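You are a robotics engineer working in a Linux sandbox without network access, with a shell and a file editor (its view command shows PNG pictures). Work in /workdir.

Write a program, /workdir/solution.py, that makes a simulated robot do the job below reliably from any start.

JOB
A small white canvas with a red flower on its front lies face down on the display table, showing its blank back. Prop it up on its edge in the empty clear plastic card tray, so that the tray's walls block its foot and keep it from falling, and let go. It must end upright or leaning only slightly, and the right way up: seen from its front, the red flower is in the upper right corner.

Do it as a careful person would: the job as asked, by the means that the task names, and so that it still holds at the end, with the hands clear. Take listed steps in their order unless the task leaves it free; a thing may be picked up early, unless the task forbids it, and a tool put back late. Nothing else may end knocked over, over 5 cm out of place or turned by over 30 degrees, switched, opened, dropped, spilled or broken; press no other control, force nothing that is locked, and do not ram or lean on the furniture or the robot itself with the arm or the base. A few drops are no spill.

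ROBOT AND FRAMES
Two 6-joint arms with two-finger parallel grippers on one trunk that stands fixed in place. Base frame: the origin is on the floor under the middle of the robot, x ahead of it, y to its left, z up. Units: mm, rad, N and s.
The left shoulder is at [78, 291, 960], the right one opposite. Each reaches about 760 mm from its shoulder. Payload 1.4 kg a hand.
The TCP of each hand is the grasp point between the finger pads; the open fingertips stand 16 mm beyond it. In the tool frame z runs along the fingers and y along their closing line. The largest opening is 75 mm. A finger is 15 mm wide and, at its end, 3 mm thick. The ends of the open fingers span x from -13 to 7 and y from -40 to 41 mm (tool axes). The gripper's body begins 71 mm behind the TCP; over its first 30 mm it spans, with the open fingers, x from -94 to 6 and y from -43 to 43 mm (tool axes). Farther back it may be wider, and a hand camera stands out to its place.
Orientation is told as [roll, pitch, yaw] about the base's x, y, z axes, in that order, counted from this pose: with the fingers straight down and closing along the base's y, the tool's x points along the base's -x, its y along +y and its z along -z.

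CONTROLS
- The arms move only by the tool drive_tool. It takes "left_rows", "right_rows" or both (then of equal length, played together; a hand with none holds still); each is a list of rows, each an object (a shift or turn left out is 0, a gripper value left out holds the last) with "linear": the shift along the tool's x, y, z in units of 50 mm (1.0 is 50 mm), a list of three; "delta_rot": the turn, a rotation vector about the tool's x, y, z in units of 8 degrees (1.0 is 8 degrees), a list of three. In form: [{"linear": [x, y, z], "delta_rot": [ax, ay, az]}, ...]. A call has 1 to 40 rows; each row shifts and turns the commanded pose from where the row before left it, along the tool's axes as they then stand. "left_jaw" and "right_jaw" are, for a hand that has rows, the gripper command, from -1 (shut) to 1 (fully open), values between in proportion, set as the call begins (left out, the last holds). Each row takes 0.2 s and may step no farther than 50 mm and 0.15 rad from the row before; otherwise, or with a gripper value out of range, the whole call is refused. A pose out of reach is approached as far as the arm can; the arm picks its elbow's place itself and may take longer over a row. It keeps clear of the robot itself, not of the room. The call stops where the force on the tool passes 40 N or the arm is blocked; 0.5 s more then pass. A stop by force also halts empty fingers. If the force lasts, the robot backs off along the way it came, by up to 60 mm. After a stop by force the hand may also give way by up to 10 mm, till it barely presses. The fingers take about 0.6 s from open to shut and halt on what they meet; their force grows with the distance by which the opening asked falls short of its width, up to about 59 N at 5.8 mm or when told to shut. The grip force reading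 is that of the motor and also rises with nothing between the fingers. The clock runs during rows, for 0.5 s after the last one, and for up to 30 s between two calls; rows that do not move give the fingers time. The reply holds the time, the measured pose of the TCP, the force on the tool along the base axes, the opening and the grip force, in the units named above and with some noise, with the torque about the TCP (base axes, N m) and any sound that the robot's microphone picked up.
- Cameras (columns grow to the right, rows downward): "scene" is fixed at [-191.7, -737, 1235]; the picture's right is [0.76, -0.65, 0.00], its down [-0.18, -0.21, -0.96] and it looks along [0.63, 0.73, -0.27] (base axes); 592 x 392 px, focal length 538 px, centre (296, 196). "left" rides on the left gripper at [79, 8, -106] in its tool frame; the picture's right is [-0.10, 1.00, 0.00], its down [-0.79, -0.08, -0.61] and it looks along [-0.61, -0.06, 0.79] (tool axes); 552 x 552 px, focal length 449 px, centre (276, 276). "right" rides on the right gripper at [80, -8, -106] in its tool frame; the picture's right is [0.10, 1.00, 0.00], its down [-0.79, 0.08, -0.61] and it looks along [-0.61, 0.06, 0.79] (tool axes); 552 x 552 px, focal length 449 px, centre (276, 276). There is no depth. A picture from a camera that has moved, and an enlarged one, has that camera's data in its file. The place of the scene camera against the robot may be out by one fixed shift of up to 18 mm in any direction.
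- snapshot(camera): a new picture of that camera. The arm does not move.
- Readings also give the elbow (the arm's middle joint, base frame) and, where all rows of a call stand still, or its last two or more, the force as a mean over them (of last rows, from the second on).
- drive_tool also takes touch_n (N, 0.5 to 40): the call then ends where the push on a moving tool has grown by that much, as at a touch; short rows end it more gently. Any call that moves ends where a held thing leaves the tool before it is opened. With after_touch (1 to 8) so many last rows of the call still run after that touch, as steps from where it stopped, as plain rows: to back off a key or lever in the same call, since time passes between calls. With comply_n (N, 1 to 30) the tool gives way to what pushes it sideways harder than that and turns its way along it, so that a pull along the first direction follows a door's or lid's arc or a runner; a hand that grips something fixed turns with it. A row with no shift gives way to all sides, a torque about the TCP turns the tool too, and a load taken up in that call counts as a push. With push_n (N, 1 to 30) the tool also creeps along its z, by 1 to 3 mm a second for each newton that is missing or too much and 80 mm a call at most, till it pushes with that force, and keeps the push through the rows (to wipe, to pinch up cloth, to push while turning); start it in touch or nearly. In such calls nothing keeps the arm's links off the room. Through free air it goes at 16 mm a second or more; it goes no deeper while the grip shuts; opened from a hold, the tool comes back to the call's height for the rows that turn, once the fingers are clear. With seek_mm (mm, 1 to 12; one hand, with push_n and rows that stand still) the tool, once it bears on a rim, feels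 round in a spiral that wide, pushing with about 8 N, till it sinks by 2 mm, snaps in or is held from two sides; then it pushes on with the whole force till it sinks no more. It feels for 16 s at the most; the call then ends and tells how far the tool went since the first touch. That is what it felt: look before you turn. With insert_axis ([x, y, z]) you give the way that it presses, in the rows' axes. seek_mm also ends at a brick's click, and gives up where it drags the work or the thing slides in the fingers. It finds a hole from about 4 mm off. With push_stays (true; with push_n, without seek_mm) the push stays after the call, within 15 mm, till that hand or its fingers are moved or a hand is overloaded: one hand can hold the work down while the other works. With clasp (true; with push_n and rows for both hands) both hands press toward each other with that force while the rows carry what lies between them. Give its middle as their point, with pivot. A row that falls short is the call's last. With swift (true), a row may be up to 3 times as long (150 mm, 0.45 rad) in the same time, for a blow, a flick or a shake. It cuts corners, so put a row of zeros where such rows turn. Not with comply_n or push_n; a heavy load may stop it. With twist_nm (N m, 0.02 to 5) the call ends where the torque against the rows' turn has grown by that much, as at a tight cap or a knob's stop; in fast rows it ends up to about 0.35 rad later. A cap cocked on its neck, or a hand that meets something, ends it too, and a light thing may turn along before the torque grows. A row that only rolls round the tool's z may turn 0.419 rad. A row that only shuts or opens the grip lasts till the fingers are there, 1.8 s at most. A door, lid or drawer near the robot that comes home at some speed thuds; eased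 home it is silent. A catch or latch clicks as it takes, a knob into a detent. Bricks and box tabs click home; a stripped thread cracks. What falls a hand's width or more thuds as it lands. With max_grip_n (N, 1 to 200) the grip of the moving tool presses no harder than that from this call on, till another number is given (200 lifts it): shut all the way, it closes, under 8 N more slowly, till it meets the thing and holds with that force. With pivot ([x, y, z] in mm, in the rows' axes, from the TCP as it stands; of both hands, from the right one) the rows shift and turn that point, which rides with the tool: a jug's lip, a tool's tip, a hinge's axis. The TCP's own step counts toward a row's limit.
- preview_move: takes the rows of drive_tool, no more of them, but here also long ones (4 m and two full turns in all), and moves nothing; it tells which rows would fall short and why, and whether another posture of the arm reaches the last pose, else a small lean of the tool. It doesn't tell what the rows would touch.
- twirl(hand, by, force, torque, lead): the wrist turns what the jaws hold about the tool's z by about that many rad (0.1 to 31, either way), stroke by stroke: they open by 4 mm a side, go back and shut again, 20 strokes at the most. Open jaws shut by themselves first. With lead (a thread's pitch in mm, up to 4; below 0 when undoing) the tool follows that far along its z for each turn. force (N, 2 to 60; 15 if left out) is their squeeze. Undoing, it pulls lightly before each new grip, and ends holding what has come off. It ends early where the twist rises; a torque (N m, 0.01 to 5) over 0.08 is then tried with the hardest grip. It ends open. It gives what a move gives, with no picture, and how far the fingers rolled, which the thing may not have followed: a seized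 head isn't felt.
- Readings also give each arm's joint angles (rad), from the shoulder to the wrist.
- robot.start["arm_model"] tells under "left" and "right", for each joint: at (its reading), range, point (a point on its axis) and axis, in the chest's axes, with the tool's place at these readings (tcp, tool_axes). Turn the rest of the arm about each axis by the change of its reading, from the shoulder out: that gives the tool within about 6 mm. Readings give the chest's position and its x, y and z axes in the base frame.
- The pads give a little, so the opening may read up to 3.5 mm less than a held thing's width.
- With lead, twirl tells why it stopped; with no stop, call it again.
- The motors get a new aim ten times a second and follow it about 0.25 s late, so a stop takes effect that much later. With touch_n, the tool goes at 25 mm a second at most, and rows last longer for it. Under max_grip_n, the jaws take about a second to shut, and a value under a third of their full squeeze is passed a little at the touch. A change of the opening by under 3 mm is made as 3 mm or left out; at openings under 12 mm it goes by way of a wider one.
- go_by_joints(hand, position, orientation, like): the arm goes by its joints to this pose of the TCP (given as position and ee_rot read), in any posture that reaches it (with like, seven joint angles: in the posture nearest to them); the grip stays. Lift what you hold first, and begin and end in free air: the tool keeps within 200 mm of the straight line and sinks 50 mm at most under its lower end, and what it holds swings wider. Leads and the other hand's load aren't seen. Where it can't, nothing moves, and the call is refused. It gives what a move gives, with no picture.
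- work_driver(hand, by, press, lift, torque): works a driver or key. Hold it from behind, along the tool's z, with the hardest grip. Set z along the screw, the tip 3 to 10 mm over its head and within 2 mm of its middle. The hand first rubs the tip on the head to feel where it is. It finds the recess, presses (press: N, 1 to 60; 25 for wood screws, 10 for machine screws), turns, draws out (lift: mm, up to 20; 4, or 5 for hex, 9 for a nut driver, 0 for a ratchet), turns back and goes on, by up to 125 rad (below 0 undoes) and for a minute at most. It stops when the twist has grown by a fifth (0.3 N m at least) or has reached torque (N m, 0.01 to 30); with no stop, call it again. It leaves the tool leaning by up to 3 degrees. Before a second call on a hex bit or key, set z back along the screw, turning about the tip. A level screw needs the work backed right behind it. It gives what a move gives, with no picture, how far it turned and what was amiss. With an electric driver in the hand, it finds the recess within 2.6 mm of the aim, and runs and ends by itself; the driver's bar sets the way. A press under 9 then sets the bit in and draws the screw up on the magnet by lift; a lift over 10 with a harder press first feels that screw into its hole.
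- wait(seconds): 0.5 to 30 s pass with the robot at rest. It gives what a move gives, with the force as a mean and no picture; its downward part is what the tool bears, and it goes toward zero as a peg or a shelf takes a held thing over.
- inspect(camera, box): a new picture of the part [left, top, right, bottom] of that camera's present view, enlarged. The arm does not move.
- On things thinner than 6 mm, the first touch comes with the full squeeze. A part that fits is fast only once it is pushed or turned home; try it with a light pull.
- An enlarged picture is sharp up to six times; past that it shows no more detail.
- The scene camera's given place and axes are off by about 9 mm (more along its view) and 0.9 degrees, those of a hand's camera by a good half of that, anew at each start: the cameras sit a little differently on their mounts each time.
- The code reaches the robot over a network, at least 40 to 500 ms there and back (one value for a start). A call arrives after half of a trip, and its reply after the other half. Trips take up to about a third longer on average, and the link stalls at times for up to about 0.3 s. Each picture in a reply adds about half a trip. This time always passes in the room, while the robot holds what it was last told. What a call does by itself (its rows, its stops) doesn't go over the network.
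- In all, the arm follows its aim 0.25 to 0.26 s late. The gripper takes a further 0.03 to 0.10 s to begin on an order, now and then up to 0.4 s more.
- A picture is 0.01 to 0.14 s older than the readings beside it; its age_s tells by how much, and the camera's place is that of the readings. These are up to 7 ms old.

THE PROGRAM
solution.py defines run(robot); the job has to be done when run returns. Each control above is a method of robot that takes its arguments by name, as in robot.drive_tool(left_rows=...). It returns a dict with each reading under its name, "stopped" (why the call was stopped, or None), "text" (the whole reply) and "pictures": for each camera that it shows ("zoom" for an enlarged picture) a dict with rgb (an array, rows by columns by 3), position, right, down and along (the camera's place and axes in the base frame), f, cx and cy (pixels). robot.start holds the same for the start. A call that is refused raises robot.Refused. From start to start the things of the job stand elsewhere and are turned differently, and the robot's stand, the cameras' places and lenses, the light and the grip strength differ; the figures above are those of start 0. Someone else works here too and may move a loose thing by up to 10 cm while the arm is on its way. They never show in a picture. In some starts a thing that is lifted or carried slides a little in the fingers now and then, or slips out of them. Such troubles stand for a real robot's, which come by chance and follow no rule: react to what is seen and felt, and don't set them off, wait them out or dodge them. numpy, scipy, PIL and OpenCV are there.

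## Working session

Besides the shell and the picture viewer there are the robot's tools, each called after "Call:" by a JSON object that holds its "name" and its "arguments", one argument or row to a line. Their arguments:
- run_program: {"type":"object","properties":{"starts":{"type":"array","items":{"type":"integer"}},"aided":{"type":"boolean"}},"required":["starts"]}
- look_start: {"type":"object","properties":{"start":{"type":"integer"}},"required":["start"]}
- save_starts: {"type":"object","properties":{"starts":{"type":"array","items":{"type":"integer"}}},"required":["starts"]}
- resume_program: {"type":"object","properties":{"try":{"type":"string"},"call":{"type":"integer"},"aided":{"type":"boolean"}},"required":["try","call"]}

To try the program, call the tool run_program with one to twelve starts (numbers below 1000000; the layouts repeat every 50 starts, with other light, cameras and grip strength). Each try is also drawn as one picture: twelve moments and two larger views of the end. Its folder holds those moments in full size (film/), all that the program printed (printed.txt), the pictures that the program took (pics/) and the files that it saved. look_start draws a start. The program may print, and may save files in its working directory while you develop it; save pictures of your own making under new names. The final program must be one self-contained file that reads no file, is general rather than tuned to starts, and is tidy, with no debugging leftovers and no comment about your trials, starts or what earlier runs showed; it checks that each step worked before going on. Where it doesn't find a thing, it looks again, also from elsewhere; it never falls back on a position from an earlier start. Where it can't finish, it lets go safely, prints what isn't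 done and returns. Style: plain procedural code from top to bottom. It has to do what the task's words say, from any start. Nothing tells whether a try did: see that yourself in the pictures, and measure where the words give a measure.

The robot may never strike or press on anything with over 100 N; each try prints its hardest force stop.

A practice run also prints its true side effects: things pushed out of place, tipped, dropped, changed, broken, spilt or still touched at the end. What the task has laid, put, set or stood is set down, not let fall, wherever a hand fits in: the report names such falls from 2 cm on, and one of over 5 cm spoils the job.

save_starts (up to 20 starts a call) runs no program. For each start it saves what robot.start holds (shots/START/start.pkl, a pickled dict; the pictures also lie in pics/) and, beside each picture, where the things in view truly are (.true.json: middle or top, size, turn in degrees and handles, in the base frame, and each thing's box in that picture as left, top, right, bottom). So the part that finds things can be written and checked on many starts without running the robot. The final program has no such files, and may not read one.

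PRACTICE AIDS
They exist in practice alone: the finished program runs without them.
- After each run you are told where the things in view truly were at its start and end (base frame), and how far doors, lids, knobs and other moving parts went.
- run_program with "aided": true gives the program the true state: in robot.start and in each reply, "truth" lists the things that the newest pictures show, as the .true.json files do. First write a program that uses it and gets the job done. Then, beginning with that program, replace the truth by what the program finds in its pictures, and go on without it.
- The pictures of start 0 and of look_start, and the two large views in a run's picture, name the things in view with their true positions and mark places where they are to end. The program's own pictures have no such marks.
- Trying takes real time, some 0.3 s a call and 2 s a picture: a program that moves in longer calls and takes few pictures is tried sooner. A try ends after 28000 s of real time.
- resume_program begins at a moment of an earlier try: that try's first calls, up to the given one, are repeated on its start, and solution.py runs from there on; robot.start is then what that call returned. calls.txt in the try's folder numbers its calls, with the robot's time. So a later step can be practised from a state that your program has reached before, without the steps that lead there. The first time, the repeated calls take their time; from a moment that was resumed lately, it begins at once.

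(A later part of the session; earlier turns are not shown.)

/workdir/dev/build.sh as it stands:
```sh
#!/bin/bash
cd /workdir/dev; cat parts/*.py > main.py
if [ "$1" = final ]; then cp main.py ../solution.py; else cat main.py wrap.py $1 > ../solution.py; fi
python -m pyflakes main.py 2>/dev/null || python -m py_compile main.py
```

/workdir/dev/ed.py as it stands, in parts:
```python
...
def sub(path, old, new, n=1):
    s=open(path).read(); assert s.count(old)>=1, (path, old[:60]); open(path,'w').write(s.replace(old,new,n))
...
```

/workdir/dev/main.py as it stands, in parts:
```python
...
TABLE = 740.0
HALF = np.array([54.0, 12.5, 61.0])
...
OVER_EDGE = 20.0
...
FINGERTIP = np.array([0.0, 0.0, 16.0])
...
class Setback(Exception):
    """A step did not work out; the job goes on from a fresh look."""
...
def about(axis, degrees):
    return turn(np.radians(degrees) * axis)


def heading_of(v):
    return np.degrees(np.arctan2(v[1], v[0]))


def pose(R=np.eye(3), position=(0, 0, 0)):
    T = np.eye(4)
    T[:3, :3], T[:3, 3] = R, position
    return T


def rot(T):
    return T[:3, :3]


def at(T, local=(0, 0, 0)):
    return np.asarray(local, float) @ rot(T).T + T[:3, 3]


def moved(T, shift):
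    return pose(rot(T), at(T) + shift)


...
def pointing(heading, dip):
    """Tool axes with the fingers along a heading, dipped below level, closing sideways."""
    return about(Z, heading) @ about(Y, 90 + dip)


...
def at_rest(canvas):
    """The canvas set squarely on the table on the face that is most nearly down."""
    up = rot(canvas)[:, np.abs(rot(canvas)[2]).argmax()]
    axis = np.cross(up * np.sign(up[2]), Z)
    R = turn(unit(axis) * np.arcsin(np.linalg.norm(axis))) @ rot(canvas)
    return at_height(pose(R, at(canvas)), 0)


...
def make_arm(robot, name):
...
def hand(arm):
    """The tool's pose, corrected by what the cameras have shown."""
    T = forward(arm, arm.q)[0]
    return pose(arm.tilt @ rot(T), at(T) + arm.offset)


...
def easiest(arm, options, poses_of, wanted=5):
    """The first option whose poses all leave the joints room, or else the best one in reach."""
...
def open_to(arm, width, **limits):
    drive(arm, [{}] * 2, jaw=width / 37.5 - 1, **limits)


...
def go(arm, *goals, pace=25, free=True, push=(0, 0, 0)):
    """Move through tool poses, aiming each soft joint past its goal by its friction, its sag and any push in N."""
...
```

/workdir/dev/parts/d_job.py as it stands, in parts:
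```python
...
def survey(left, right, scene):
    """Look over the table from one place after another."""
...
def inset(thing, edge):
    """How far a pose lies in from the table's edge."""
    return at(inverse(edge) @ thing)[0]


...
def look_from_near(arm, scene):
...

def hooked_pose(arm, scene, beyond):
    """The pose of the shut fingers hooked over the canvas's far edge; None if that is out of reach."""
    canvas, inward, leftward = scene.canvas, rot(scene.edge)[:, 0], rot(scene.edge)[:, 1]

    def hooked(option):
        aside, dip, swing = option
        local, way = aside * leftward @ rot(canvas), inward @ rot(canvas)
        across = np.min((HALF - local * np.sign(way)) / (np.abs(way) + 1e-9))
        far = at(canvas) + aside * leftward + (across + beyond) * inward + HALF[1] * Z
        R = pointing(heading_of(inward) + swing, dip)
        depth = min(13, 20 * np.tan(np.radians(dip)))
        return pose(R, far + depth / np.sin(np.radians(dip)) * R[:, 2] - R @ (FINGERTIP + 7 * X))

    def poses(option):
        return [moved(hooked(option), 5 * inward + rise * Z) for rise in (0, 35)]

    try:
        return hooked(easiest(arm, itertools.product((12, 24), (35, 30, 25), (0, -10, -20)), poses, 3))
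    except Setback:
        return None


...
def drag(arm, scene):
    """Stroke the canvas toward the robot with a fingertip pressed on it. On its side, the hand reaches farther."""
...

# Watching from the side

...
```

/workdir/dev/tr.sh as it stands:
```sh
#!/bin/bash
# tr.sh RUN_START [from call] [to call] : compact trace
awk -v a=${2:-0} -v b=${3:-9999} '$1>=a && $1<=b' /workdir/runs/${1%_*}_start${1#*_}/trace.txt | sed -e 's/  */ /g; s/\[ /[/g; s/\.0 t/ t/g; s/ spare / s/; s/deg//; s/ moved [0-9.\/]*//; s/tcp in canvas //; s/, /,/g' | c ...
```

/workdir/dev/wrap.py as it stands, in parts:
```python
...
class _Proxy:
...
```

```bash
cd /workdir/dev; ./tr.sh 038_103 99 116 | cut -c1-140; echo; ./tr.sh 038_103 117 200 | grep -E "chose|EDGE" | cut -c1-100 | sed 's/EDGE.*inset/inset/' | tr '\n' ';'; echo; ./tr.sh 038_108 0 120 | grep -E "chose|EDGE" | cut -c1-100 | sed 's/EDGE.*inset/inset/' | tr '\n' ';'; cat x6.py
```

```text
 99 307.9 FIT C [648.7 -36.2 752.9 hx-176.7 upy- t0.1] score 1.95 | C=[644,-43,752] y-178 t90 T=[611,-166,785] y-167 t0
 99 307.9 FIT C [648.7 -36.2 752.9 hx3.3 upy- t0.1] score 1.95 | C=[644,-43,752] y-178 t90 T=[611,-166,785] y-167 t0
 99 307.9 level [648.7 -36.0 752.5 hx3.3 upy- t0.0] tilt [-0.6 -2.5 0. ] offset [0. 0. 3.9]
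 99 307.9 EDGE [553.4 -37.6 740.0 hx1.0 upz+ t0.0] inset 95.3
 99 307.9 > drag
 99 307.9 chose ((30,10),45,-15)
100 315.2 jaw l 0 -> 0.0 C=[644,-43,752] y-178 t90
101 319.8 go l [667.6 -22.7 791.3] err [-0.1 -0.2 -0. ] 0.1 s8 w0.0 C=[644,-43,752] y-178 t90
102 321.4 go l [667.6 -22.7 771.3] err [2. -0.3 4.3] 0.5 s8 w0.0 C=[644,-43,752] y-178 t90
103 323.0 go l [667.6 -22.7 771.3] err [-0.9 -3.4 1.4] 0.6 s8 w0.0 C=[645,-43,752] y-178 t90
104 328.6 go l [589.6 -24.1 771.3] err [-1. -7.3 1.4] 2.0 s11 w0.0 C=[641,-42,752] y-177 t90
105 331.6 go l [559.6 -24.6 831.3] err [0.3 -0.9 -2.7] 0.2 s9 w0.0 C=[640,-42,752] y-177 t90
106 333.9 jaw l 75 -> 75.0 C=[640,-42,752] y-177 t90
106 333.9 > look_from_near
107 337.6 go l [533.3 -23. 844.5] err [-0.9 1.4 -3.3] 0.3 s11 w75.0 C=[640,-42,752] y-177 t90
108 337.6 FIT C [644.6 -34.5 752.1 hx-176.0 upy- t0.2] score 1.89 | C=[640,-42,752] y-177 t90 T=[611,-166,785] y-167 t0
108 337.6 FIT C [644.6 -34.5 752.1 hx4.0 upy- t0.2] score 1.89 | C=[640,-42,752] y-177 t90 T=[611,-166,785] y-167 t0
108 337.6 level [644.7 -34.7 752.5 hx4.0 upy- t0.0] tilt [-0.8 -2.6 0. ] offset [0. 0. 4.1]
108 337.6 EDGE [553.4 -36.3 740.0 hx1.0 upz+ t0.0] inset 91.3
108 337.6 chose (24,25,-20)
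108 337.6 > pull
109 345.1 jaw l 0 -> 0.0 C=[640,-42,752] y-177 t90
110 347.7 go l [660.1 -13.4 828.8] err [-0.1 -1.7 1.5] 0.4 s16 w0.0 C=[640,-42,752] y-177 t90
111 349.4 go l [710.1 -12.5 803.8] err [1.7 -1.4 3.8] 0.4 s2 w0.0 C=[640,-42,752] y-177 t90
112 350.6 go l [710.1 -12.5 803.8] err [-3.8 1.7 -10.5] 1.1 s2 w0.0 C=[640,-42,752] y-177 t90
113 351.8 go l [710.1 -12.5 803.8] err [0.4 -0.3 2.6] 0.1 s2 w0.0 C=[640,-42,752] y-177 t90
114 353.5 go l [710.1 -12.5 768.8] err [1.4 -0.1 6.5] 0.3 s1 w0.0 C=[640,-42,752] y-177 t90
115 357.3 go l [660.1 -13.4 768.8] err [3.9 -1.2 4.7] 1.7 s15 w0.0 C=[640,-42,752] y-177 t90
116 359.9 go l [660.1 -13.4 828.8] err [1. -0.4 -1.9] 0.2 s16 w0.0 C=[640,-42,752] y-177 t90

119 364.8 inset 92.2;119 364.8 chose (24,25,-20);131 393.9 inset 91.5;131 393.9 chose (24,25,-20);142 421.2 inset 88.9;142 421.2 chose ((30,10),50,-15);153 453.0 inset 54.7;153 453.0 chose (12,30,-20);164 480.5 inset 45.4;164 480.5 chose (12,30,-10);175 507.3 inset 44.2;175 507.3 chose (12,30,-20);184 532.7 inset 30.8;184 532.7 chose (12,35,-20);197 562.1 inset 13.5;
 3 5.8 inset 42.8; 7 15.1 inset 42.8; 11 25.2 inset 43.2; 15 35.0 inset 43.3; 19 44.1 inset 42.7; 28 59.7 inset 42.8; 32 71.0 inset 43.1; 32 71.0 chose (12,35,0); 43 97.8 inset 105.7; 43 97.8 chose (24,25,-20); 55 127.0 inset 105.7; 55 127.0 chose (24,25,-20); 68 157.3 inset 103.8; 68 157.3 chose (24,25,-10); 80 187.2 inset 99.9; 80 187.2 chose (24,25,-20); 93 219.6 inset 104.1; 93 219.6 chose ((30,10),50,-15);104 253.8 inset 65.4;104 253.8 chose (12,30,0);113 279.3 inset 21.9;117 286.0 chose (1,0,0,0);117 286.0 chose 10;
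def _run(robot):
    left = make_arm(robot, 'left')
    scene=SimpleNamespace(canvas=at_rest(pose(about(X,-90),[643,31,752])),edge=pose(position=[600,0,TABLE]))
    look_from_near(left,scene)
    shift=at(scene.canvas)-_TR['C']['centre']
    open_to(left,0,max_grip_n=10)
    def here(): return np.array(_TR['C']['centre'])+shift
    for roll,dip,head,k,t,pace in TESTS:
        try:
            if _TR['C']['centre'][0]<660:
                R=pointing(-10,35); T=pose(R,here()+[-70,0,2]-R@FINGERTIP)
                go(left,moved(T,60*Z),T); go(left,moved(T,(16+685-_TR['C']['centre'][0])*X),pace=6,free=False); go(left,moved(hand(left),60*Z-20*X))
            R=pointing(head,dip)@about(Z,roll); c=_TR['C']['centre']
            top=here()+[-10,0,12.5]
            T=pose(R,top-R@[0,0,16])
            go(left,moved(T,50*Z-20*X),moved(T,15*Z))
            go(left,moved(T,-5*Z),pace=8,free=False)
            r0=robot.wait(seconds=0.5)
            go(left,moved(T,-5*Z),pace=8,free=False,push=-k*Z-0.4*t*X)
            r1=robot.wait(seconds=0.5)
            h0=at(hand(left),[0,0,16]); c1=_TR['C']['centre']
            go(left,moved(T,-5*Z-35*X),pace=pace,free=False,push=-k*Z-t*X)
            r2=robot.wait(seconds=0.5)
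            h1=at(hand(left),[0,0,16]); c2=_TR['C']['centre']; lag=at(forward(left,left.aim)[0])-at(forward(left,left.q)[0])
            go(left,moved(T,35*Z-35*X),free=False)
            c3=_TR['C']['centre']
            print((roll,dip,head,k,t,pace),'z %.0f %.0f'%(h0[2]-top[2],h1[2]-top[2]),'hand %.0f'%(h0[0]-h1[0]),'canvas',c1[0]-c[0],c2[0]-c1[0],c3[0]-c2[0],'F',*[r['left_wrist_force'][::2] for r in (r0,r1,r2)],lag.round())
        except Setback as e: print(roll,dip,k,t,str(e)[:70]); go(left,moved(hand(left),40*Z),free=False)
TESTS=[(-95,50,-15,4,3,5),(-95,50,-15,6,3,5),(-95,50,-15,6,5,5),(-95,50,-15,8,4,5),(-95,50,-15,8,6.5,5),(-95,50,-15,10,8,5),(-95,50,-15,12,10,5),(-95,40,-15,8,6.5,5),(-95,50,-15,8,6.5,15),(-95,50,-15,8,6.5,2)]
```

```bash
cd /workdir/dev; cat > x8.py <<'E'
def _run(robot):
    left = make_arm(robot, 'left')
    c0=np.array(_TR['C']['centre']) if 'C' in _TR else np.array([592,-19,752.])
    scene=SimpleNamespace(canvas=at_rest(pose(about(X,-90),c0)),edge=pose(position=[c0[0]-42.5,0,TABLE]))
    look_from_near(left,scene)
    shift=at(scene.canvas)-_TR['C']['centre']
    open_to(left,0,max_grip_n=10)
    def here(): return np.array(_TR['C']['centre'])+shift
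    back=c0[0]+40
    for roll,dip,w,k,t in TESTS:
        try:
            if _TR['C']['centre'][0]<back-8:
                open_to(left,0,max_grip_n=10)
                R=pointing(-5,30); T=pose(R,here()+[-70,0,2]-R@FINGERTIP)
                go(left,moved(T,60*Z),T); go(left,moved(T,(16+back-_TR['C']['centre'][0])*X),pace=6,free=False); go(left,moved(hand(left),60*Z-20*X))
            if abs(left.width-w)>3: open_to(left,w)
            R=pointing(-15 if w==0 else -5,dip)@about(Z,roll); c=_TR['C']['centre']
            tips=np.array([[x,s*(w/2+y),16] for x in (7,-8) for s in (-1,1) for y in (0,3)])
            if w>0:
                s=1 if R[2,1]>0 else -1
                tips=tips[tips[:,1]*s>0]
            tip=tips[(tips@R.T)[:,2].argmin()]
            top=here()+[10,8*np.sign(-(R@tip)[1]) if w>0 else 0,12.5]
            T=pose(R,top-R@tip)
            go(left,moved(T,50*Z-20*X),moved(T,15*Z))
            go(left,moved(T,-5*Z),pace=8,free=False)
            go(left,moved(T,-5*Z),pace=8,free=False,push=-k*Z-0.4*t*X)
            h0=at(hand(left),tip); c1=_TR['C']['centre']
            go(left,moved(T,-5*Z-35*X),pace=5,free=False,push=-k*Z-t*X)
            h1=at(hand(left),tip); c2=_TR['C']['centre']
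            go(left,moved(T,45*Z-35*X),free=False)
            c3=_TR['C']['centre']
            print((roll,dip,w,k,t),'z %.0f %.0f'%(h0[2]-top[2],h1[2]-top[2]),'hand %.0f'%(h0[0]-h1[0]),'canvas',c1[0]-c[0],c2[0]-c1[0],c3[0]-c2[0],c3[:2],_TR['C']['yaw'])
        except Setback as e: print(roll,dip,w,k,t,str(e)[:70]); go(left,moved(hand(left),40*Z),free=False)
TESTS=[(-95,d,0,5,4) for d in (35,40,45,50,55,60)]+[(0,d,0,5,4) for d in (35,42,50)]+[(r,d,0,5,4) for r in (-20,-45,-70,-120,45,95) for d in (40,50)]+[(r,d,75,5,4) for r in (14,-14) for d in (38,48)]
E
./build.sh x8.py
```

```text
(no output)
```

Call:
{"name": "run_program", "arguments": {
  "starts": [103,101],
  "aided": true
}}

```text
start 103: the program ran to its end; ended at 236 s after 109 calls; force stops 0; side effects: none; picture: runs/040_start103/film.png
truly, at the start (base frame, mm): red flower canvas middle [592.0, -19.0, 752.0], turned 180.0 degrees; right card tray top [611.0, -166.0, 742.0], turned -167.0 degrees; right acrylic card tray middle [611.0, -166.0, 785.0], turned -167.0 degrees; black loop flower middle [614.0, -413.0, 836.0], turned -89.0 degrees; contact card bundle middle [611.0, -289.0, 773.0], turned -104.0 degrees; picture sign middle [664.0, -302.0, 826.0], turned -104.0 degrees; business card stand middle [611.0, -289.0, 760.0], turned -104.0 degrees; small clear bottle middle [634.0, -438.0, 789.0], turned -90.0 degrees
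truly, at the end (base frame, mm): red flower canvas middle [638.0, -35.0, 752.0], turned 175.0 degrees; right card tray top [611.0, -166.0, 742.0], turned -167.0 degrees; workshop flyer pad middle [694.0, 152.0, 883.0], turned -91.0 degrees; clipboard middle [697.0, 152.0, 885.0], turned -91.0 degrees; wire easel middle [716.0, 154.0, 834.0], turned -91.0 degrees; right acrylic card tray middle [611.0, -166.0, 785.0], turned -167.0 degrees; clipboard clip middle [747.0, 151.0, 1007.0], turned to -0.9 degrees (shut -3.0, open 25.0); ribbed blue vase middle [850.0, -156.0, 863.0], turned -90.0 degrees; contact card bundle middle [611.0, -289.0, 773.0], turned -104.0 degrees; picture sign middle [664.0, -302.0, 826.0], turned -104.0 degrees; wire flower middle [630.0, 319.0, 762.0], turned -90.0 degrees; business card stand middle [611.0, -289.0, 760.0], turned -104.0 degrees; yellow daisy sprig middle [948.0, 5.0, 897.0], turned -89.0 degrees; white dahlia bouquet middle [838.0, -136.0, 988.0], turned -90.0 degrees; slim clear vase middle [960.0, -9.0, 797.0], turned -90.0 degrees; teal flower card middle [849.0, 331.0, 867.0], turned -90.0 degrees
truly, parts that move: clipboard clip turns from -3 (shut) to 25 (open) degrees: -1.1 at the start, -1.1 to -0.9 on the way, -0.9 at the end
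(-95, 35, 0, 5, 4) z -5 -6 hand 34 canvas 1.0 -21.0 -1.0 [611.0, -22.0] 177.0
(-95, 40, 0, 5, 4) z -6 -5 hand 37 canvas 0.0 -3.0 0.0 [631.0, -24.0] 175.0
(-95, 45, 0, 5, 4) z -5 -5 hand 35 canvas 0.0 -2.0 0.0 [629.0, -24.0] 175.0
(-95, 50, 0, 5, 4) z -4 -4 hand 32 canvas 0.0 -22.0 0.0 [607.0, -26.0] 175.0
(-95, 55, 0, 5, 4) z -4 -2 hand 30 canvas 0.0 -11.0 0.0 [624.0, -28.0] 174.0
-95 60 0 5 4 a pose is out of reach of the left arm
(0, 35, 0, 5, 4) z -4 -4 hand 40 canvas 0.0 0.0 0.0 [624.0, -28.0] 174.0
(0, 42, 0, 5, 4) z -3 -3 hand 39 canvas 0.0 0.0 0.0 [624.0, -28.0] 174.0
0 50 0 5 4 a pose is out of reach of the left arm
(-20, 40, 0, 5, 4) z -4 -4 hand 39 canvas 0.0 0.0 0.0 [624.0, -28.0] 174.0
-20 50 0 5 4 a pose is out of reach of the left arm
(-45, 40, 0, 5, 4) z -5 -3 hand 37 canvas 0.0 0.0 0.0 [624.0, -28.0] 174.0
(-45, 50, 0, 5, 4) z -3 -2 hand 27 canvas 0.0 -10.0 0.0 [614.0, -30.0] 174.0
(-70, 40, 0, 5, 4) z -3 -5 hand 36 canvas 0.0 -2.0 0.0 [633.0, -32.0] 174.0
(-70, 50, 0, 5, 4) z -2 -3 hand 29 canvas 0.0 -7.0 0.0 [626.0, -33.0] 174.0
-120 40 0 5 4 a pose is out of reach of the left arm
-120 50 0 5 4 a pose is out of reach of the left arm
(45, 40, 0, 5, 4) z -4 -3 hand 37 canvas 0.0 0.0 0.0 [626.0, -33.0] 174.0
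45 50 0 5 4 a pose is out of reach of the left arm
(95, 40, 0, 5, 4) z -4 -3 hand 33 canvas 1.0 -4.0 0.0 [623.0, -33.0] 174.0
95 50 0 5 4 a pose is out of reach of the left arm
14 38 75 5 4 a pose is out of reach of the left arm
14 48 75 5 4 a pose is out of reach of the left arm
(-14, 38, 75, 5, 4) z -4 -4 hand 34 canvas 0.0 0.0 0.0 [638.0, -35.0] 175.0
-14 48 75 5 4 a pose is out of reach of the left arm

start 101: the program ran to its end; ended at 372 s after 166 calls; force stops 0; side effects: none; picture: runs/040_start101/film.png
truly, at the start (base frame, mm): red flower canvas middle [593.0, 81.0, 752.0], turned 180.0 degrees; right card tray top [608.0, -35.0, 742.0], turned 9.0 degrees; black loop flower middle [614.0, -313.0, 836.0], turned -89.0 degrees; contact card bundle middle [611.0, -189.0, 773.0], turned -104.0 degrees; right acrylic card tray middle [608.0, -35.0, 785.0], turned 9.0 degrees; picture sign middle [664.0, -202.0, 826.0], turned -104.0 degrees; business card stand middle [611.0, -189.0, 760.0], turned -104.0 degrees; workshop flyer pad middle [693.0, 252.0, 887.0], turned -95.0 degrees; clipboard middle [697.0, 252.0, 889.0], turned -95.0 degrees; small clear bottle middle [634.0, -338.0, 789.0], turned -90.0 degrees
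truly, at the end (base frame, mm): red flower canvas middle [619.0, 72.0, 752.0], turned 175.0 degrees; right card tray top [622.0, -74.0, 742.0], turned 7.0 degrees; workshop flyer pad middle [697.0, 250.0, 883.0], turned -90.0 degrees; clipboard middle [700.0, 250.0, 885.0], turned -90.0 degrees; wire easel middle [718.0, 255.0, 834.0], turned -90.0 degrees; right acrylic card tray middle [622.0, -74.0, 785.0], turned 7.0 degrees; clipboard clip middle [750.0, 251.0, 1007.0], turned to -0.9 degrees (shut -3.0, open 25.0); ribbed blue vase middle [850.0, -56.0, 863.0], turned -90.0 degrees; contact card bundle middle [611.0, -189.0, 773.0], turned -104.0 degrees; business card stand middle [611.0, -189.0, 760.0], turned -104.0 degrees; picture sign middle [664.0, -202.0, 826.0], turned -104.0 degrees; slim clear vase middle [960.0, 91.0, 797.0], turned -90.0 degrees; black loop flower middle [614.0, -313.0, 836.0], turned -89.0 degrees; yellow daisy sprig middle [948.0, 105.0, 897.0], turned -89.0 degrees; white dahlia bouquet middle [838.0, -36.0, 988.0], turned -90.0 degrees; wire flower middle [580.0, 516.0, 771.0], turned -102.0 degrees
truly, parts that move: clipboard clip turns from -3 (shut) to 25 (open) degrees: -1.1 at the start, -1.1 to -0.9 on the way, -0.9 at the end
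(-95, 35, 0, 5, 4) z -5 -5 hand 34 canvas 0.0 -18.0 0.0 [617.0, 81.0] 179.0
(-95, 40, 0, 5, 4) z -4 -4 hand 35 canvas 0.0 -2.0 0.0 [632.0, 81.0] 178.0
(-95, 45, 0, 5, 4) z -3 -4 hand 36 canvas 0.0 -2.0 0.0 [630.0, 81.0] 178.0
(-95, 50, 0, 5, 4) z -4 -4 hand 32 canvas 0.0 -19.0 0.0 [611.0, 80.0] 177.0
(-95, 55, 0, 5, 4) z -4 -2 hand 32 canvas 0.0 -12.0 0.0 [620.0, 79.0] 177.0
(-95, 60, 0, 5, 4) z -2 -2 hand 28 canvas 0.0 -11.0 0.0 [622.0, 78.0] 176.0
(0, 35, 0, 5, 4) z -5 -4 hand 40 canvas 0.0 0.0 0.0 [633.0, 77.0] 176.0
(0, 42, 0, 5, 4) z -3 -3 hand 36 canvas 0.0 0.0 0.0 [633.0, 77.0] 176.0
(0, 50, 0, 5, 4) z -2 -2 hand 30 canvas 3.0 -9.0 0.0 [627.0, 77.0] 176.0
(-20, 40, 0, 5, 4) z -3 -3 hand 37 canvas 0.0 0.0 0.0 [627.0, 77.0] 176.0
(-20, 50, 0, 5, 4) z -1 -3 hand 29 canvas 0.0 -13.0 0.0 [614.0, 77.0] 176.0
(-45, 40, 0, 5, 4) z -3 -3 hand 36 canvas 0.0 0.0 0.0 [633.0, 75.0] 175.0
(-45, 50, 0, 5, 4) z -1 -2 hand 28 canvas 0.0 -8.0 0.0 [625.0, 75.0] 175.0
(-70, 40, 0, 5, 4) z -3 -4 hand 37 canvas 0.0 -3.0 0.0 [622.0, 75.0] 175.0
(-70, 50, 0, 5, 4) z -2 -3 hand 32 canvas 0.0 -10.0 0.0 [622.0, 74.0] 175.0
-120 40 0 5 4 a pose is out of reach of the left arm
-120 50 0 5 4 a pose is out of reach of the left arm
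(45, 40, 0, 5, 4) z -3 -4 hand 35 canvas 0.0 0.0 0.0 [634.0, 72.0] 176.0
(45, 50, 0, 5, 4) z -3 -2 hand 30 canvas 1.0 -10.0 0.0 [625.0, 73.0] 176.0
(95, 40, 0, 5, 4) z -5 -6 hand 36 canvas 0.0 -2.0 0.0 [623.0, 73.0] 176.0
(95, 50, 0, 5, 4) z -4 -4 hand 31 canvas 1.0 -18.0 0.0 [615.0, 73.0] 176.0
(14, 38, 75, 5, 4) z -3 -3 hand 38 canvas 0.0 0.0 0.0 [633.0, 72.0] 176.0
(14, 48, 75, 5, 4) z -1 -2 hand 30 canvas 0.0 -15.0 0.0 [618.0, 72.0] 175.0
(-14, 38, 75, 5, 4) z -3 -4 hand 36 canvas 0.0 0.0 0.0 [635.0, 71.0] 175.0
(-14, 48, 75, 5, 4) z -4 -1 hand 26 canvas 0.0 -16.0 0.0 [619.0, 72.0] 175.0
```

```bash
cd /workdir/dev; python - <<'E'
s=open('x8.py').read()
s=s.replace("for roll,dip,w,k,t in TESTS","for roll,dip,w,k,t,px in TESTS").replace("top=here()+[10,","top=here()+[px,").replace("print((roll,dip,w,k,t),","print((roll,dip,k,t,px),").replace("_TR['C']['yaw'])","_TR['C']['yaw'],'E',_TR.get('E',{}).get('yaw'),'T',_TR['T'].get('centre',[0,0])[:2])")
s=s[:s.index('TESTS=[')]+"TESTS=[(-95,d,0,5,4,px) for px in (-15,10,35) for d in (22,26,30,33,36)]+[(-80,32,0,5,4,10),(-108,32,0,5,4,10),(-95,32,0,3,2,10),(-95,32,0,7,6,10),(95,32,0,5,4,10)]\n"
s+='''
_t0=_Proxy._t
def _t1(s,r):
    _t0(s,r); T=r.get('truth') or []
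    if isinstance(T,dict): T=T['things']
    for t in T:
        if t['name']=='wire easel': _TR['E']=t
_Proxy._t=_t1
'''
open('x8.py','w').write(s)
E
./build.sh x8.py
```

```text
(no output)
```

Call:
{"name": "run_program", "arguments": {
  "starts": [103,101],
  "aided": true
}}

```text
start 103: the program ran to its end; ended at 429 s after 179 calls; force stops 0; side effects: none; picture: runs/041_start103/film.png
truly, at the start (base frame, mm): red flower canvas middle [592.0, -19.0, 752.0], turned 180.0 degrees; right card tray top [611.0, -166.0, 742.0], turned -167.0 degrees; right acrylic card tray middle [611.0, -166.0, 785.0], turned -167.0 degrees; black loop flower middle [614.0, -413.0, 836.0], turned -89.0 degrees; contact card bundle middle [611.0, -289.0, 773.0], turned -104.0 degrees; picture sign middle [664.0, -302.0, 826.0], turned -104.0 degrees; business card stand middle [611.0, -289.0, 760.0], turned -104.0 degrees; small clear bottle middle [634.0, -438.0, 789.0], turned -90.0 degrees
truly, at the end (base frame, mm): red flower canvas middle [616.0, -70.0, 752.0], turned 179.0 degrees; right card tray top [610.0, -172.0, 742.0], turned -171.0 degrees; right acrylic card tray middle [610.0, -172.0, 785.0], turned -171.0 degrees; wire easel middle [709.0, 151.0, 834.0], turned -95.0 degrees; workshop flyer pad middle [693.0, 152.0, 887.0], turned -95.0 degrees; clipboard middle [696.0, 152.0, 889.0], turned -95.0 degrees; contact card bundle middle [611.0, -289.0, 773.0], turned -104.0 degrees; business card stand middle [611.0, -289.0, 760.0], turned -104.0 degrees; picture sign middle [664.0, -302.0, 826.0], turned -104.0 degrees; ribbed blue vase middle [850.0, -156.0, 863.0], turned -90.0 degrees; clipboard clip middle [738.0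, 149.0, 1015.0], turned to -1.1 degrees (shut -3.0, open 25.0); black pen middle [802.0, -325.0, 745.0], turned -72.0 degrees; black loop flower middle [614.0, -413.0, 836.0], turned -89.0 degrees; white dahlia bouquet middle [838.0, -136.0, 988.0], turned -90.0 degrees; slim clear vase middle [960.0, -9.0, 797.0], turned -90.0 degrees; yellow daisy sprig middle [948.0, 5.0, 897.0], turned -89.0 degrees
truly, parts that move: clipboard clip turns from -3 (shut) to 25 (open) degrees: -1.1 at the start, -1.1 to -1.1 on the way, -1.1 at the end
(-95, 22, 5, 4, -15) z -7 -8 hand 35 canvas 0.0 -19.0 0.0 [625.0, -51.0] -176.0 E -95.0 T [611.0, -166.0]
(-95, 26, 5, 4, -15) z -7 -7 hand 36 canvas 0.0 -23.0 0.0 [602.0, -51.0] -176.0 E -95.0 T [611.0, -166.0]
(-95, 30, 5, 4, -15) z -6 -6 hand 37 canvas 0.0 -22.0 0.0 [614.0, -50.0] -179.0 E -95.0 T [611.0, -166.0]
(-95, 33, 5, 4, -15) z -5 -6 hand 35 canvas 0.0 -25.0 0.0 [611.0, -50.0] 178.0 E -95.0 T [611.0, -166.0]
(-95, 36, 5, 4, -15) z -6 -6 hand 34 canvas 0.0 -19.0 0.0 [618.0, -51.0] 177.0 E -95.0 T [611.0, -166.0]
(-95, 22, 5, 4, 10) z -8 -7 hand 36 canvas 0.0 -25.0 0.0 [609.0, -53.0] 177.0 E -95.0 T [611.0, -166.0]
(-95, 26, 5, 4, 10) z -7 -6 hand 37 canvas 0.0 -27.0 0.0 [609.0, -57.0] 178.0 E -95.0 T [611.0, -166.0]
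(-95, 30, 5, 4, 10) z -7 -6 hand 35 canvas 0.0 -22.0 0.0 [614.0, -60.0] 179.0 E -95.0 T [611.0, -166.0]
(-95, 33, 5, 4, 10) z -5 -6 hand 37 canvas 0.0 -26.0 0.0 [610.0, -61.0] 178.0 E -95.0 T [611.0, -167.0]
(-95, 36, 5, 4, 10) z -6 -5 hand 33 canvas 0.0 -17.0 0.0 [618.0, -63.0] -180.0 E -95.0 T [611.0, -167.0]
(-95, 22, 5, 4, 35) z -6 -6 hand 37 canvas 0.0 -22.0 0.0 [614.0, -64.0] 180.0 E -95.0 T [611.0, -168.0]
(-95, 26, 5, 4, 35) z -6 -6 hand 35 canvas 0.0 -16.0 0.0 [619.0, -65.0] 179.0 E -95.0 T [610.0, -168.0]
(-95, 30, 5, 4, 35) z -7 -6 hand 35 canvas 0.0 -21.0 0.0 [615.0, -64.0] 178.0 E -95.0 T [611.0, -169.0]
(-95, 33, 5, 4, 35) z -6 -6 hand 33 canvas 0.0 -12.0 0.0 [623.0, -64.0] 177.0 E -95.0 T [610.0, -169.0]
(-95, 36, 5, 4, 35) z -5 -5 hand 33 canvas 1.0 -17.0 0.0 [620.0, -66.0] 178.0 E -95.0 T [610.0, -170.0]
(-80, 32, 5, 4, 10) z -6 -5 hand 34 canvas 0.0 -20.0 0.0 [615.0, -68.0] 180.0 E -95.0 T [610.0, -170.0]
(-108, 32, 5, 4, 10) z -7 -6 hand 35 canvas 0.0 -17.0 0.0 [620.0, -68.0] 179.0 E -95.0 T [610.0, -170.0]
(-95, 32, 3, 2, 10) z -5 -5 hand 34 canvas 0.0 -15.0 0.0 [621.0, -67.0] 178.0 E -95.0 T [610.0, -171.0]
-95 32 0 7 6 stopped in row 10 (left hand): the arm was blocked (hand on something 
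(95, 32, 5, 4, 10) z -6 -5 hand 34 canvas 1.0 -17.0 0.0 [616.0, -70.0] 179.0 E -95.0 T [610.0, -172.0]

start 101: the program ran to its end; ended at 456 s after 183 calls; force stops 0; side effects: none; picture: runs/041_start101/film.png
truly, at the start (base frame, mm): red flower canvas middle [593.0, 81.0, 752.0], turned 180.0 degrees; right card tray top [608.0, -35.0, 742.0], turned 9.0 degrees; black loop flower middle [614.0, -313.0, 836.0], turned -89.0 degrees; contact card bundle middle [611.0, -189.0, 773.0], turned -104.0 degrees; right acrylic card tray middle [608.0, -35.0, 785.0], turned 9.0 degrees; picture sign middle [664.0, -202.0, 826.0], turned -104.0 degrees; business card stand middle [611.0, -189.0, 760.0], turned -104.0 degrees; workshop flyer pad middle [693.0, 252.0, 887.0], turned -95.0 degrees; clipboard middle [697.0, 252.0, 889.0], turned -95.0 degrees; small clear bottle middle [634.0, -338.0, 789.0], turned -90.0 degrees
truly, at the end (base frame, mm): red flower canvas middle [605.0, 66.0, 752.0], turned 178.0 degrees; right card tray top [608.0, -36.0, 742.0], turned 8.0 degrees; right acrylic card tray middle [608.0, -36.0, 785.0], turned 8.0 degrees; wire easel middle [709.0, 251.0, 834.0], turned -95.0 degrees; workshop flyer pad middle [693.0, 253.0, 887.0], turned -95.0 degrees; clipboard middle [696.0, 252.0, 889.0], turned -95.0 degrees; contact card bundle middle [611.0, -189.0, 773.0], turned -104.0 degrees; business card stand middle [611.0, -189.0, 760.0], turned -104.0 degrees; picture sign middle [664.0, -202.0, 826.0], turned -104.0 degrees; ribbed blue vase middle [850.0, -56.0, 863.0], turned -90.0 degrees; clipboard clip middle [738.0, 249.0, 1014.0], turned to -1.1 degrees (shut -3.0, open 25.0); wire flower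 middle [630.0, 419.0, 762.0], turned -90.0 degrees; slim clear vase middle [960.0, 91.0, 797.0], turned -90.0 degrees; black loop flower middle [614.0, -313.0, 836.0], turned -89.0 degrees; yellow daisy sprig middle [948.0, 105.0, 897.0], turned -89.0 degrees; white dahlia bouquet middle [838.0, -36.0, 988.0], turned -90.0 degrees
truly, parts that move: clipboard clip turns from -3 (shut) to 25 (open) degrees: -1.1 at the start, -1.1 to -1.1 on the way, -1.1 at the end
(-95, 22, 5, 4, -15) z -5 -6 hand 36 canvas 0.0 -25.0 0.0 [608.0, 81.0] 178.0 E -95.0 T [608.0, -35.0]
(-95, 26, 5, 4, -15) z -6 -5 hand 36 canvas 0.0 -25.0 0.0 [608.0, 80.0] 178.0 E -95.0 T [608.0, -35.0]
(-95, 30, 5, 4, -15) z -4 -4 hand 36 canvas 0.0 -34.0 0.0 [600.0, 77.0] 176.0 E -95.0 T [608.0, -35.0]
(-95, 33, 5, 4, -15) z -4 -5 hand 37 canvas 1.0 -25.0 0.0 [610.0, 76.0] 176.0 E -95.0 T [608.0, -35.0]
(-95, 36, 5, 4, -15) z -5 -4 hand 34 canvas 0.0 -18.0 0.0 [615.0, 74.0] 176.0 E -95.0 T [608.0, -35.0]
(-95, 22, 5, 4, 10) z -6 -6 hand 37 canvas 0.0 -25.0 0.0 [608.0, 73.0] 175.0 E -95.0 T [608.0, -35.0]
(-95, 26, 5, 4, 10) z -6 -5 hand 38 canvas 0.0 -30.0 0.0 [604.0, 72.0] 175.0 E -95.0 T [608.0, -35.0]
(-95, 30, 5, 4, 10) z -5 -4 hand 36 canvas 0.0 -21.0 0.0 [615.0, 71.0] 175.0 E -95.0 T [608.0, -35.0]
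(-95, 33, 5, 4, 10) z -5 -5 hand 38 canvas 0.0 -29.0 0.0 [606.0, 70.0] 175.0 E -95.0 T [608.0, -35.0]
(-95, 36, 5, 4, 10) z -5 -4 hand 36 canvas 0.0 -22.0 0.0 [608.0, 69.0] 175.0 E -95.0 T [608.0, -36.0]
(-95, 22, 5, 4, 35) z -2 -1 hand 35 canvas 0.0 -27.0 0.0 [605.0, 71.0] -179.0 E -95.0 T [608.0, -36.0]
(-95, 26, 5, 4, 35) z -4 -5 hand 37 canvas 0.0 -24.0 0.0 [609.0, 71.0] 180.0 E -95.0 T [608.0, -36.0]
(-95, 30, 5, 4, 35) z -5 -5 hand 34 canvas 1.0 -24.0 0.0 [610.0, 71.0] 178.0 E -95.0 T [608.0, -36.0]
(-95, 33, 5, 4, 35) z -4 -4 hand 36 canvas 1.0 -30.0 0.0 [604.0, 70.0] 178.0 E -95.0 T [608.0, -36.0]
(-95, 36, 5, 4, 35) z -5 -4 hand 31 canvas 1.0 -20.0 0.0 [614.0, 68.0] 177.0 E -95.0 T [608.0, -36.0]
(-80, 32, 5, 4, 10) z -5 -5 hand 35 canvas 0.0 -21.0 0.0 [613.0, 66.0] 178.0 E -95.0 T [608.0, -36.0]
(-108, 32, 5, 4, 10) z -4 -5 hand 37 canvas 0.0 -23.0 0.0 [609.0, 67.0] 177.0 E -95.0 T [608.0, -36.0]
(-95, 32, 3, 2, 10) z -4 -4 hand 34 canvas 0.0 -15.0 0.0 [618.0, 67.0] 177.0 E -95.0 T [608.0, -36.0]
(-95, 32, 7, 6, 10) z -6 -5 hand 36 canvas 0.0 -23.0 0.0 [611.0, 66.0] 178.0 E -95.0 T [608.0, -36.0]
(95, 32, 5, 4, 10) z -7 -6 hand 36 canvas 0.0 -28.0 0.0 [605.0, 66.0] 178.0 E -95.0 T [608.0, -36.0]
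```

```bash
cd /workdir/dev; cp -r parts parts_v5hook; cat ed.py; cat x5.py; cat > /tmp/e1.py <<'E'
import sys; sys.path.insert(0,'/workdir/dev')
from ed import *
s=open(D).read()
a=s.index('def hooked_pose'); b=s.index('# Watching from the side')
s=s[:a]+'''def drag(arm, scene, length):
    """Stroke the canvas toward the robot with the side of a finger pressed on it."""
    inward = rot(scene.edge)[:, 0]
    farthest = np.clip(100 - inset(scene.canvas, scene.edge), -20, 30)

    def touching(nearer, dip, swing):
        R = pointing(heading_of(inward) + swing, dip) @ about(Z, -95)
        place = rot(scene.edge) @ [max(farthest - nearer, -30), 5, HALF[1] - 5]
        return pose(R, at(scene.canvas) + place - R @ FINGERTIP)

    options = itertools.product((0, 15, 30), (30, 26), (-15, -22))
    start = touching(*easiest(arm, options, lambda option: [moved(touching(*option), 20 * Z)], 4))
    end = moved(start, -length * inward)
    open_to(arm, 0, max_grip_n=10)
    go(arm, moved(start, 60 * Z - 40 * inward), moved(start, 20 * Z))
    go(arm, start, pace=8, free=False)
    go(arm, start, pace=8, free=False, push=-5 * Z - 1.5 * inward)
    go(arm, end, pace=5, free=False, push=-5 * Z - 4 * inward)
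    go(arm, moved(end, 25 * Z), moved(end, 60 * Z - 30 * inward), pace=12, free=False)
    open_to(arm, 75)


def draw_over_edge(arm, scene):
    """Draw the canvas in strokes till it juts out."""
    for stroke in range(20):
        look_from_near(arm, scene)
        wanted = inset(scene.canvas, scene.edge) - OVER_EDGE
        if wanted < (5 if stroke < 5 else 9):
            return
        length = min(wanted + 6, 40)
        drag(arm, scene, length)
        scene.canvas = moved(scene.canvas, -0.6 * length * rot(scene.edge)[:, 0])
    raise Setback("the canvas did not come over the table's edge")


'''+s[b:]
open(D,'w').write(s)
E
python /tmp/e1.py
```

```text
import re
def sub(path, old, new, n=1):
    s=open(path).read(); assert s.count(old)>=1, (path, old[:60]); open(path,'w').write(s.replace(old,new,n))
def func(path, name, new):
    s=open(path).read(); m=re.search(r'^def '+name+r'\(.*?(?=\n\n\n|\Z)', s, re.S|re.M); assert m, name
    end=m.end()+(3 if not new and s[m.end():] else 0)
    open(path,'w').write(s[:m.start()]+new.strip('\n')+s[end:]+('' if s[m.end():] else '\n'))
A,B,C,D=['parts/'+f for f in ('a_geometry.py','b_arms.py','c_vision.py','d_job.py')]

def _run(robot):
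    left, right = make_arm(robot, 'left'), make_arm(robot, 'right')
    scene = SimpleNamespace(top=Y, edge=None, tray=None)
    survey(left,right,scene); draw_over_edge(left,scene)
```

```bash
cd /workdir/dev; python - <<'E'
from ed import *
sub(D,"""        length = min(wanted + 6, 40)
        drag(arm, scene, length)
        scene.canvas = moved(scene.canvas, -0.6 * length * rot(scene.edge)[:, 0])
""","""        drag(arm, scene, min(wanted + 6, 40))
""")
E
cat > x9.py <<'E'

_drag = drag
_H = []
def drag(arm, scene, length):
    c = _TR['C']['centre']; _drag(arm, scene, length); d = _TR['C']['centre']
    _H.append(f"{length:.0f}>{c[0]-d[0]:.0f}")
def _run(robot):
    left, right = make_arm(robot, 'left'), make_arm(robot, 'right')
    scene = SimpleNamespace(top=Y, edge=None, tray=None)
    survey(left,right,scene); c0=np.array(_TR['C']['centre'])
    for k in range(2):
        draw_over_edge(left,scene)
        print(' '.join(_H), 'inset %.0f' % inset(scene.canvas, scene.edge), 'true', np.array(_TR['C']['centre'])[:2]-c0[:2], _TR['C']['yaw']); _H.clear()
        if k: break
        open_to(left,0,max_grip_n=10)
        R=pointing(-3,22); T=pose(R,at(scene.canvas)+[-70,6,2]-R@FINGERTIP)
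        R2=pointing(-3,38); T2=pose(R2,at(scene.canvas)+[-70+16+84,0,2]-R2@FINGERTIP)
        go(left,moved(T,60*Z),T); go(left,T2,pace=6,free=False); go(left,moved(hand(left),60*Z-20*X))
        open_to(left,75); scene.canvas=moved(scene.canvas,80*X)
E
./build.sh x9.py
```

```text
(no output)
```

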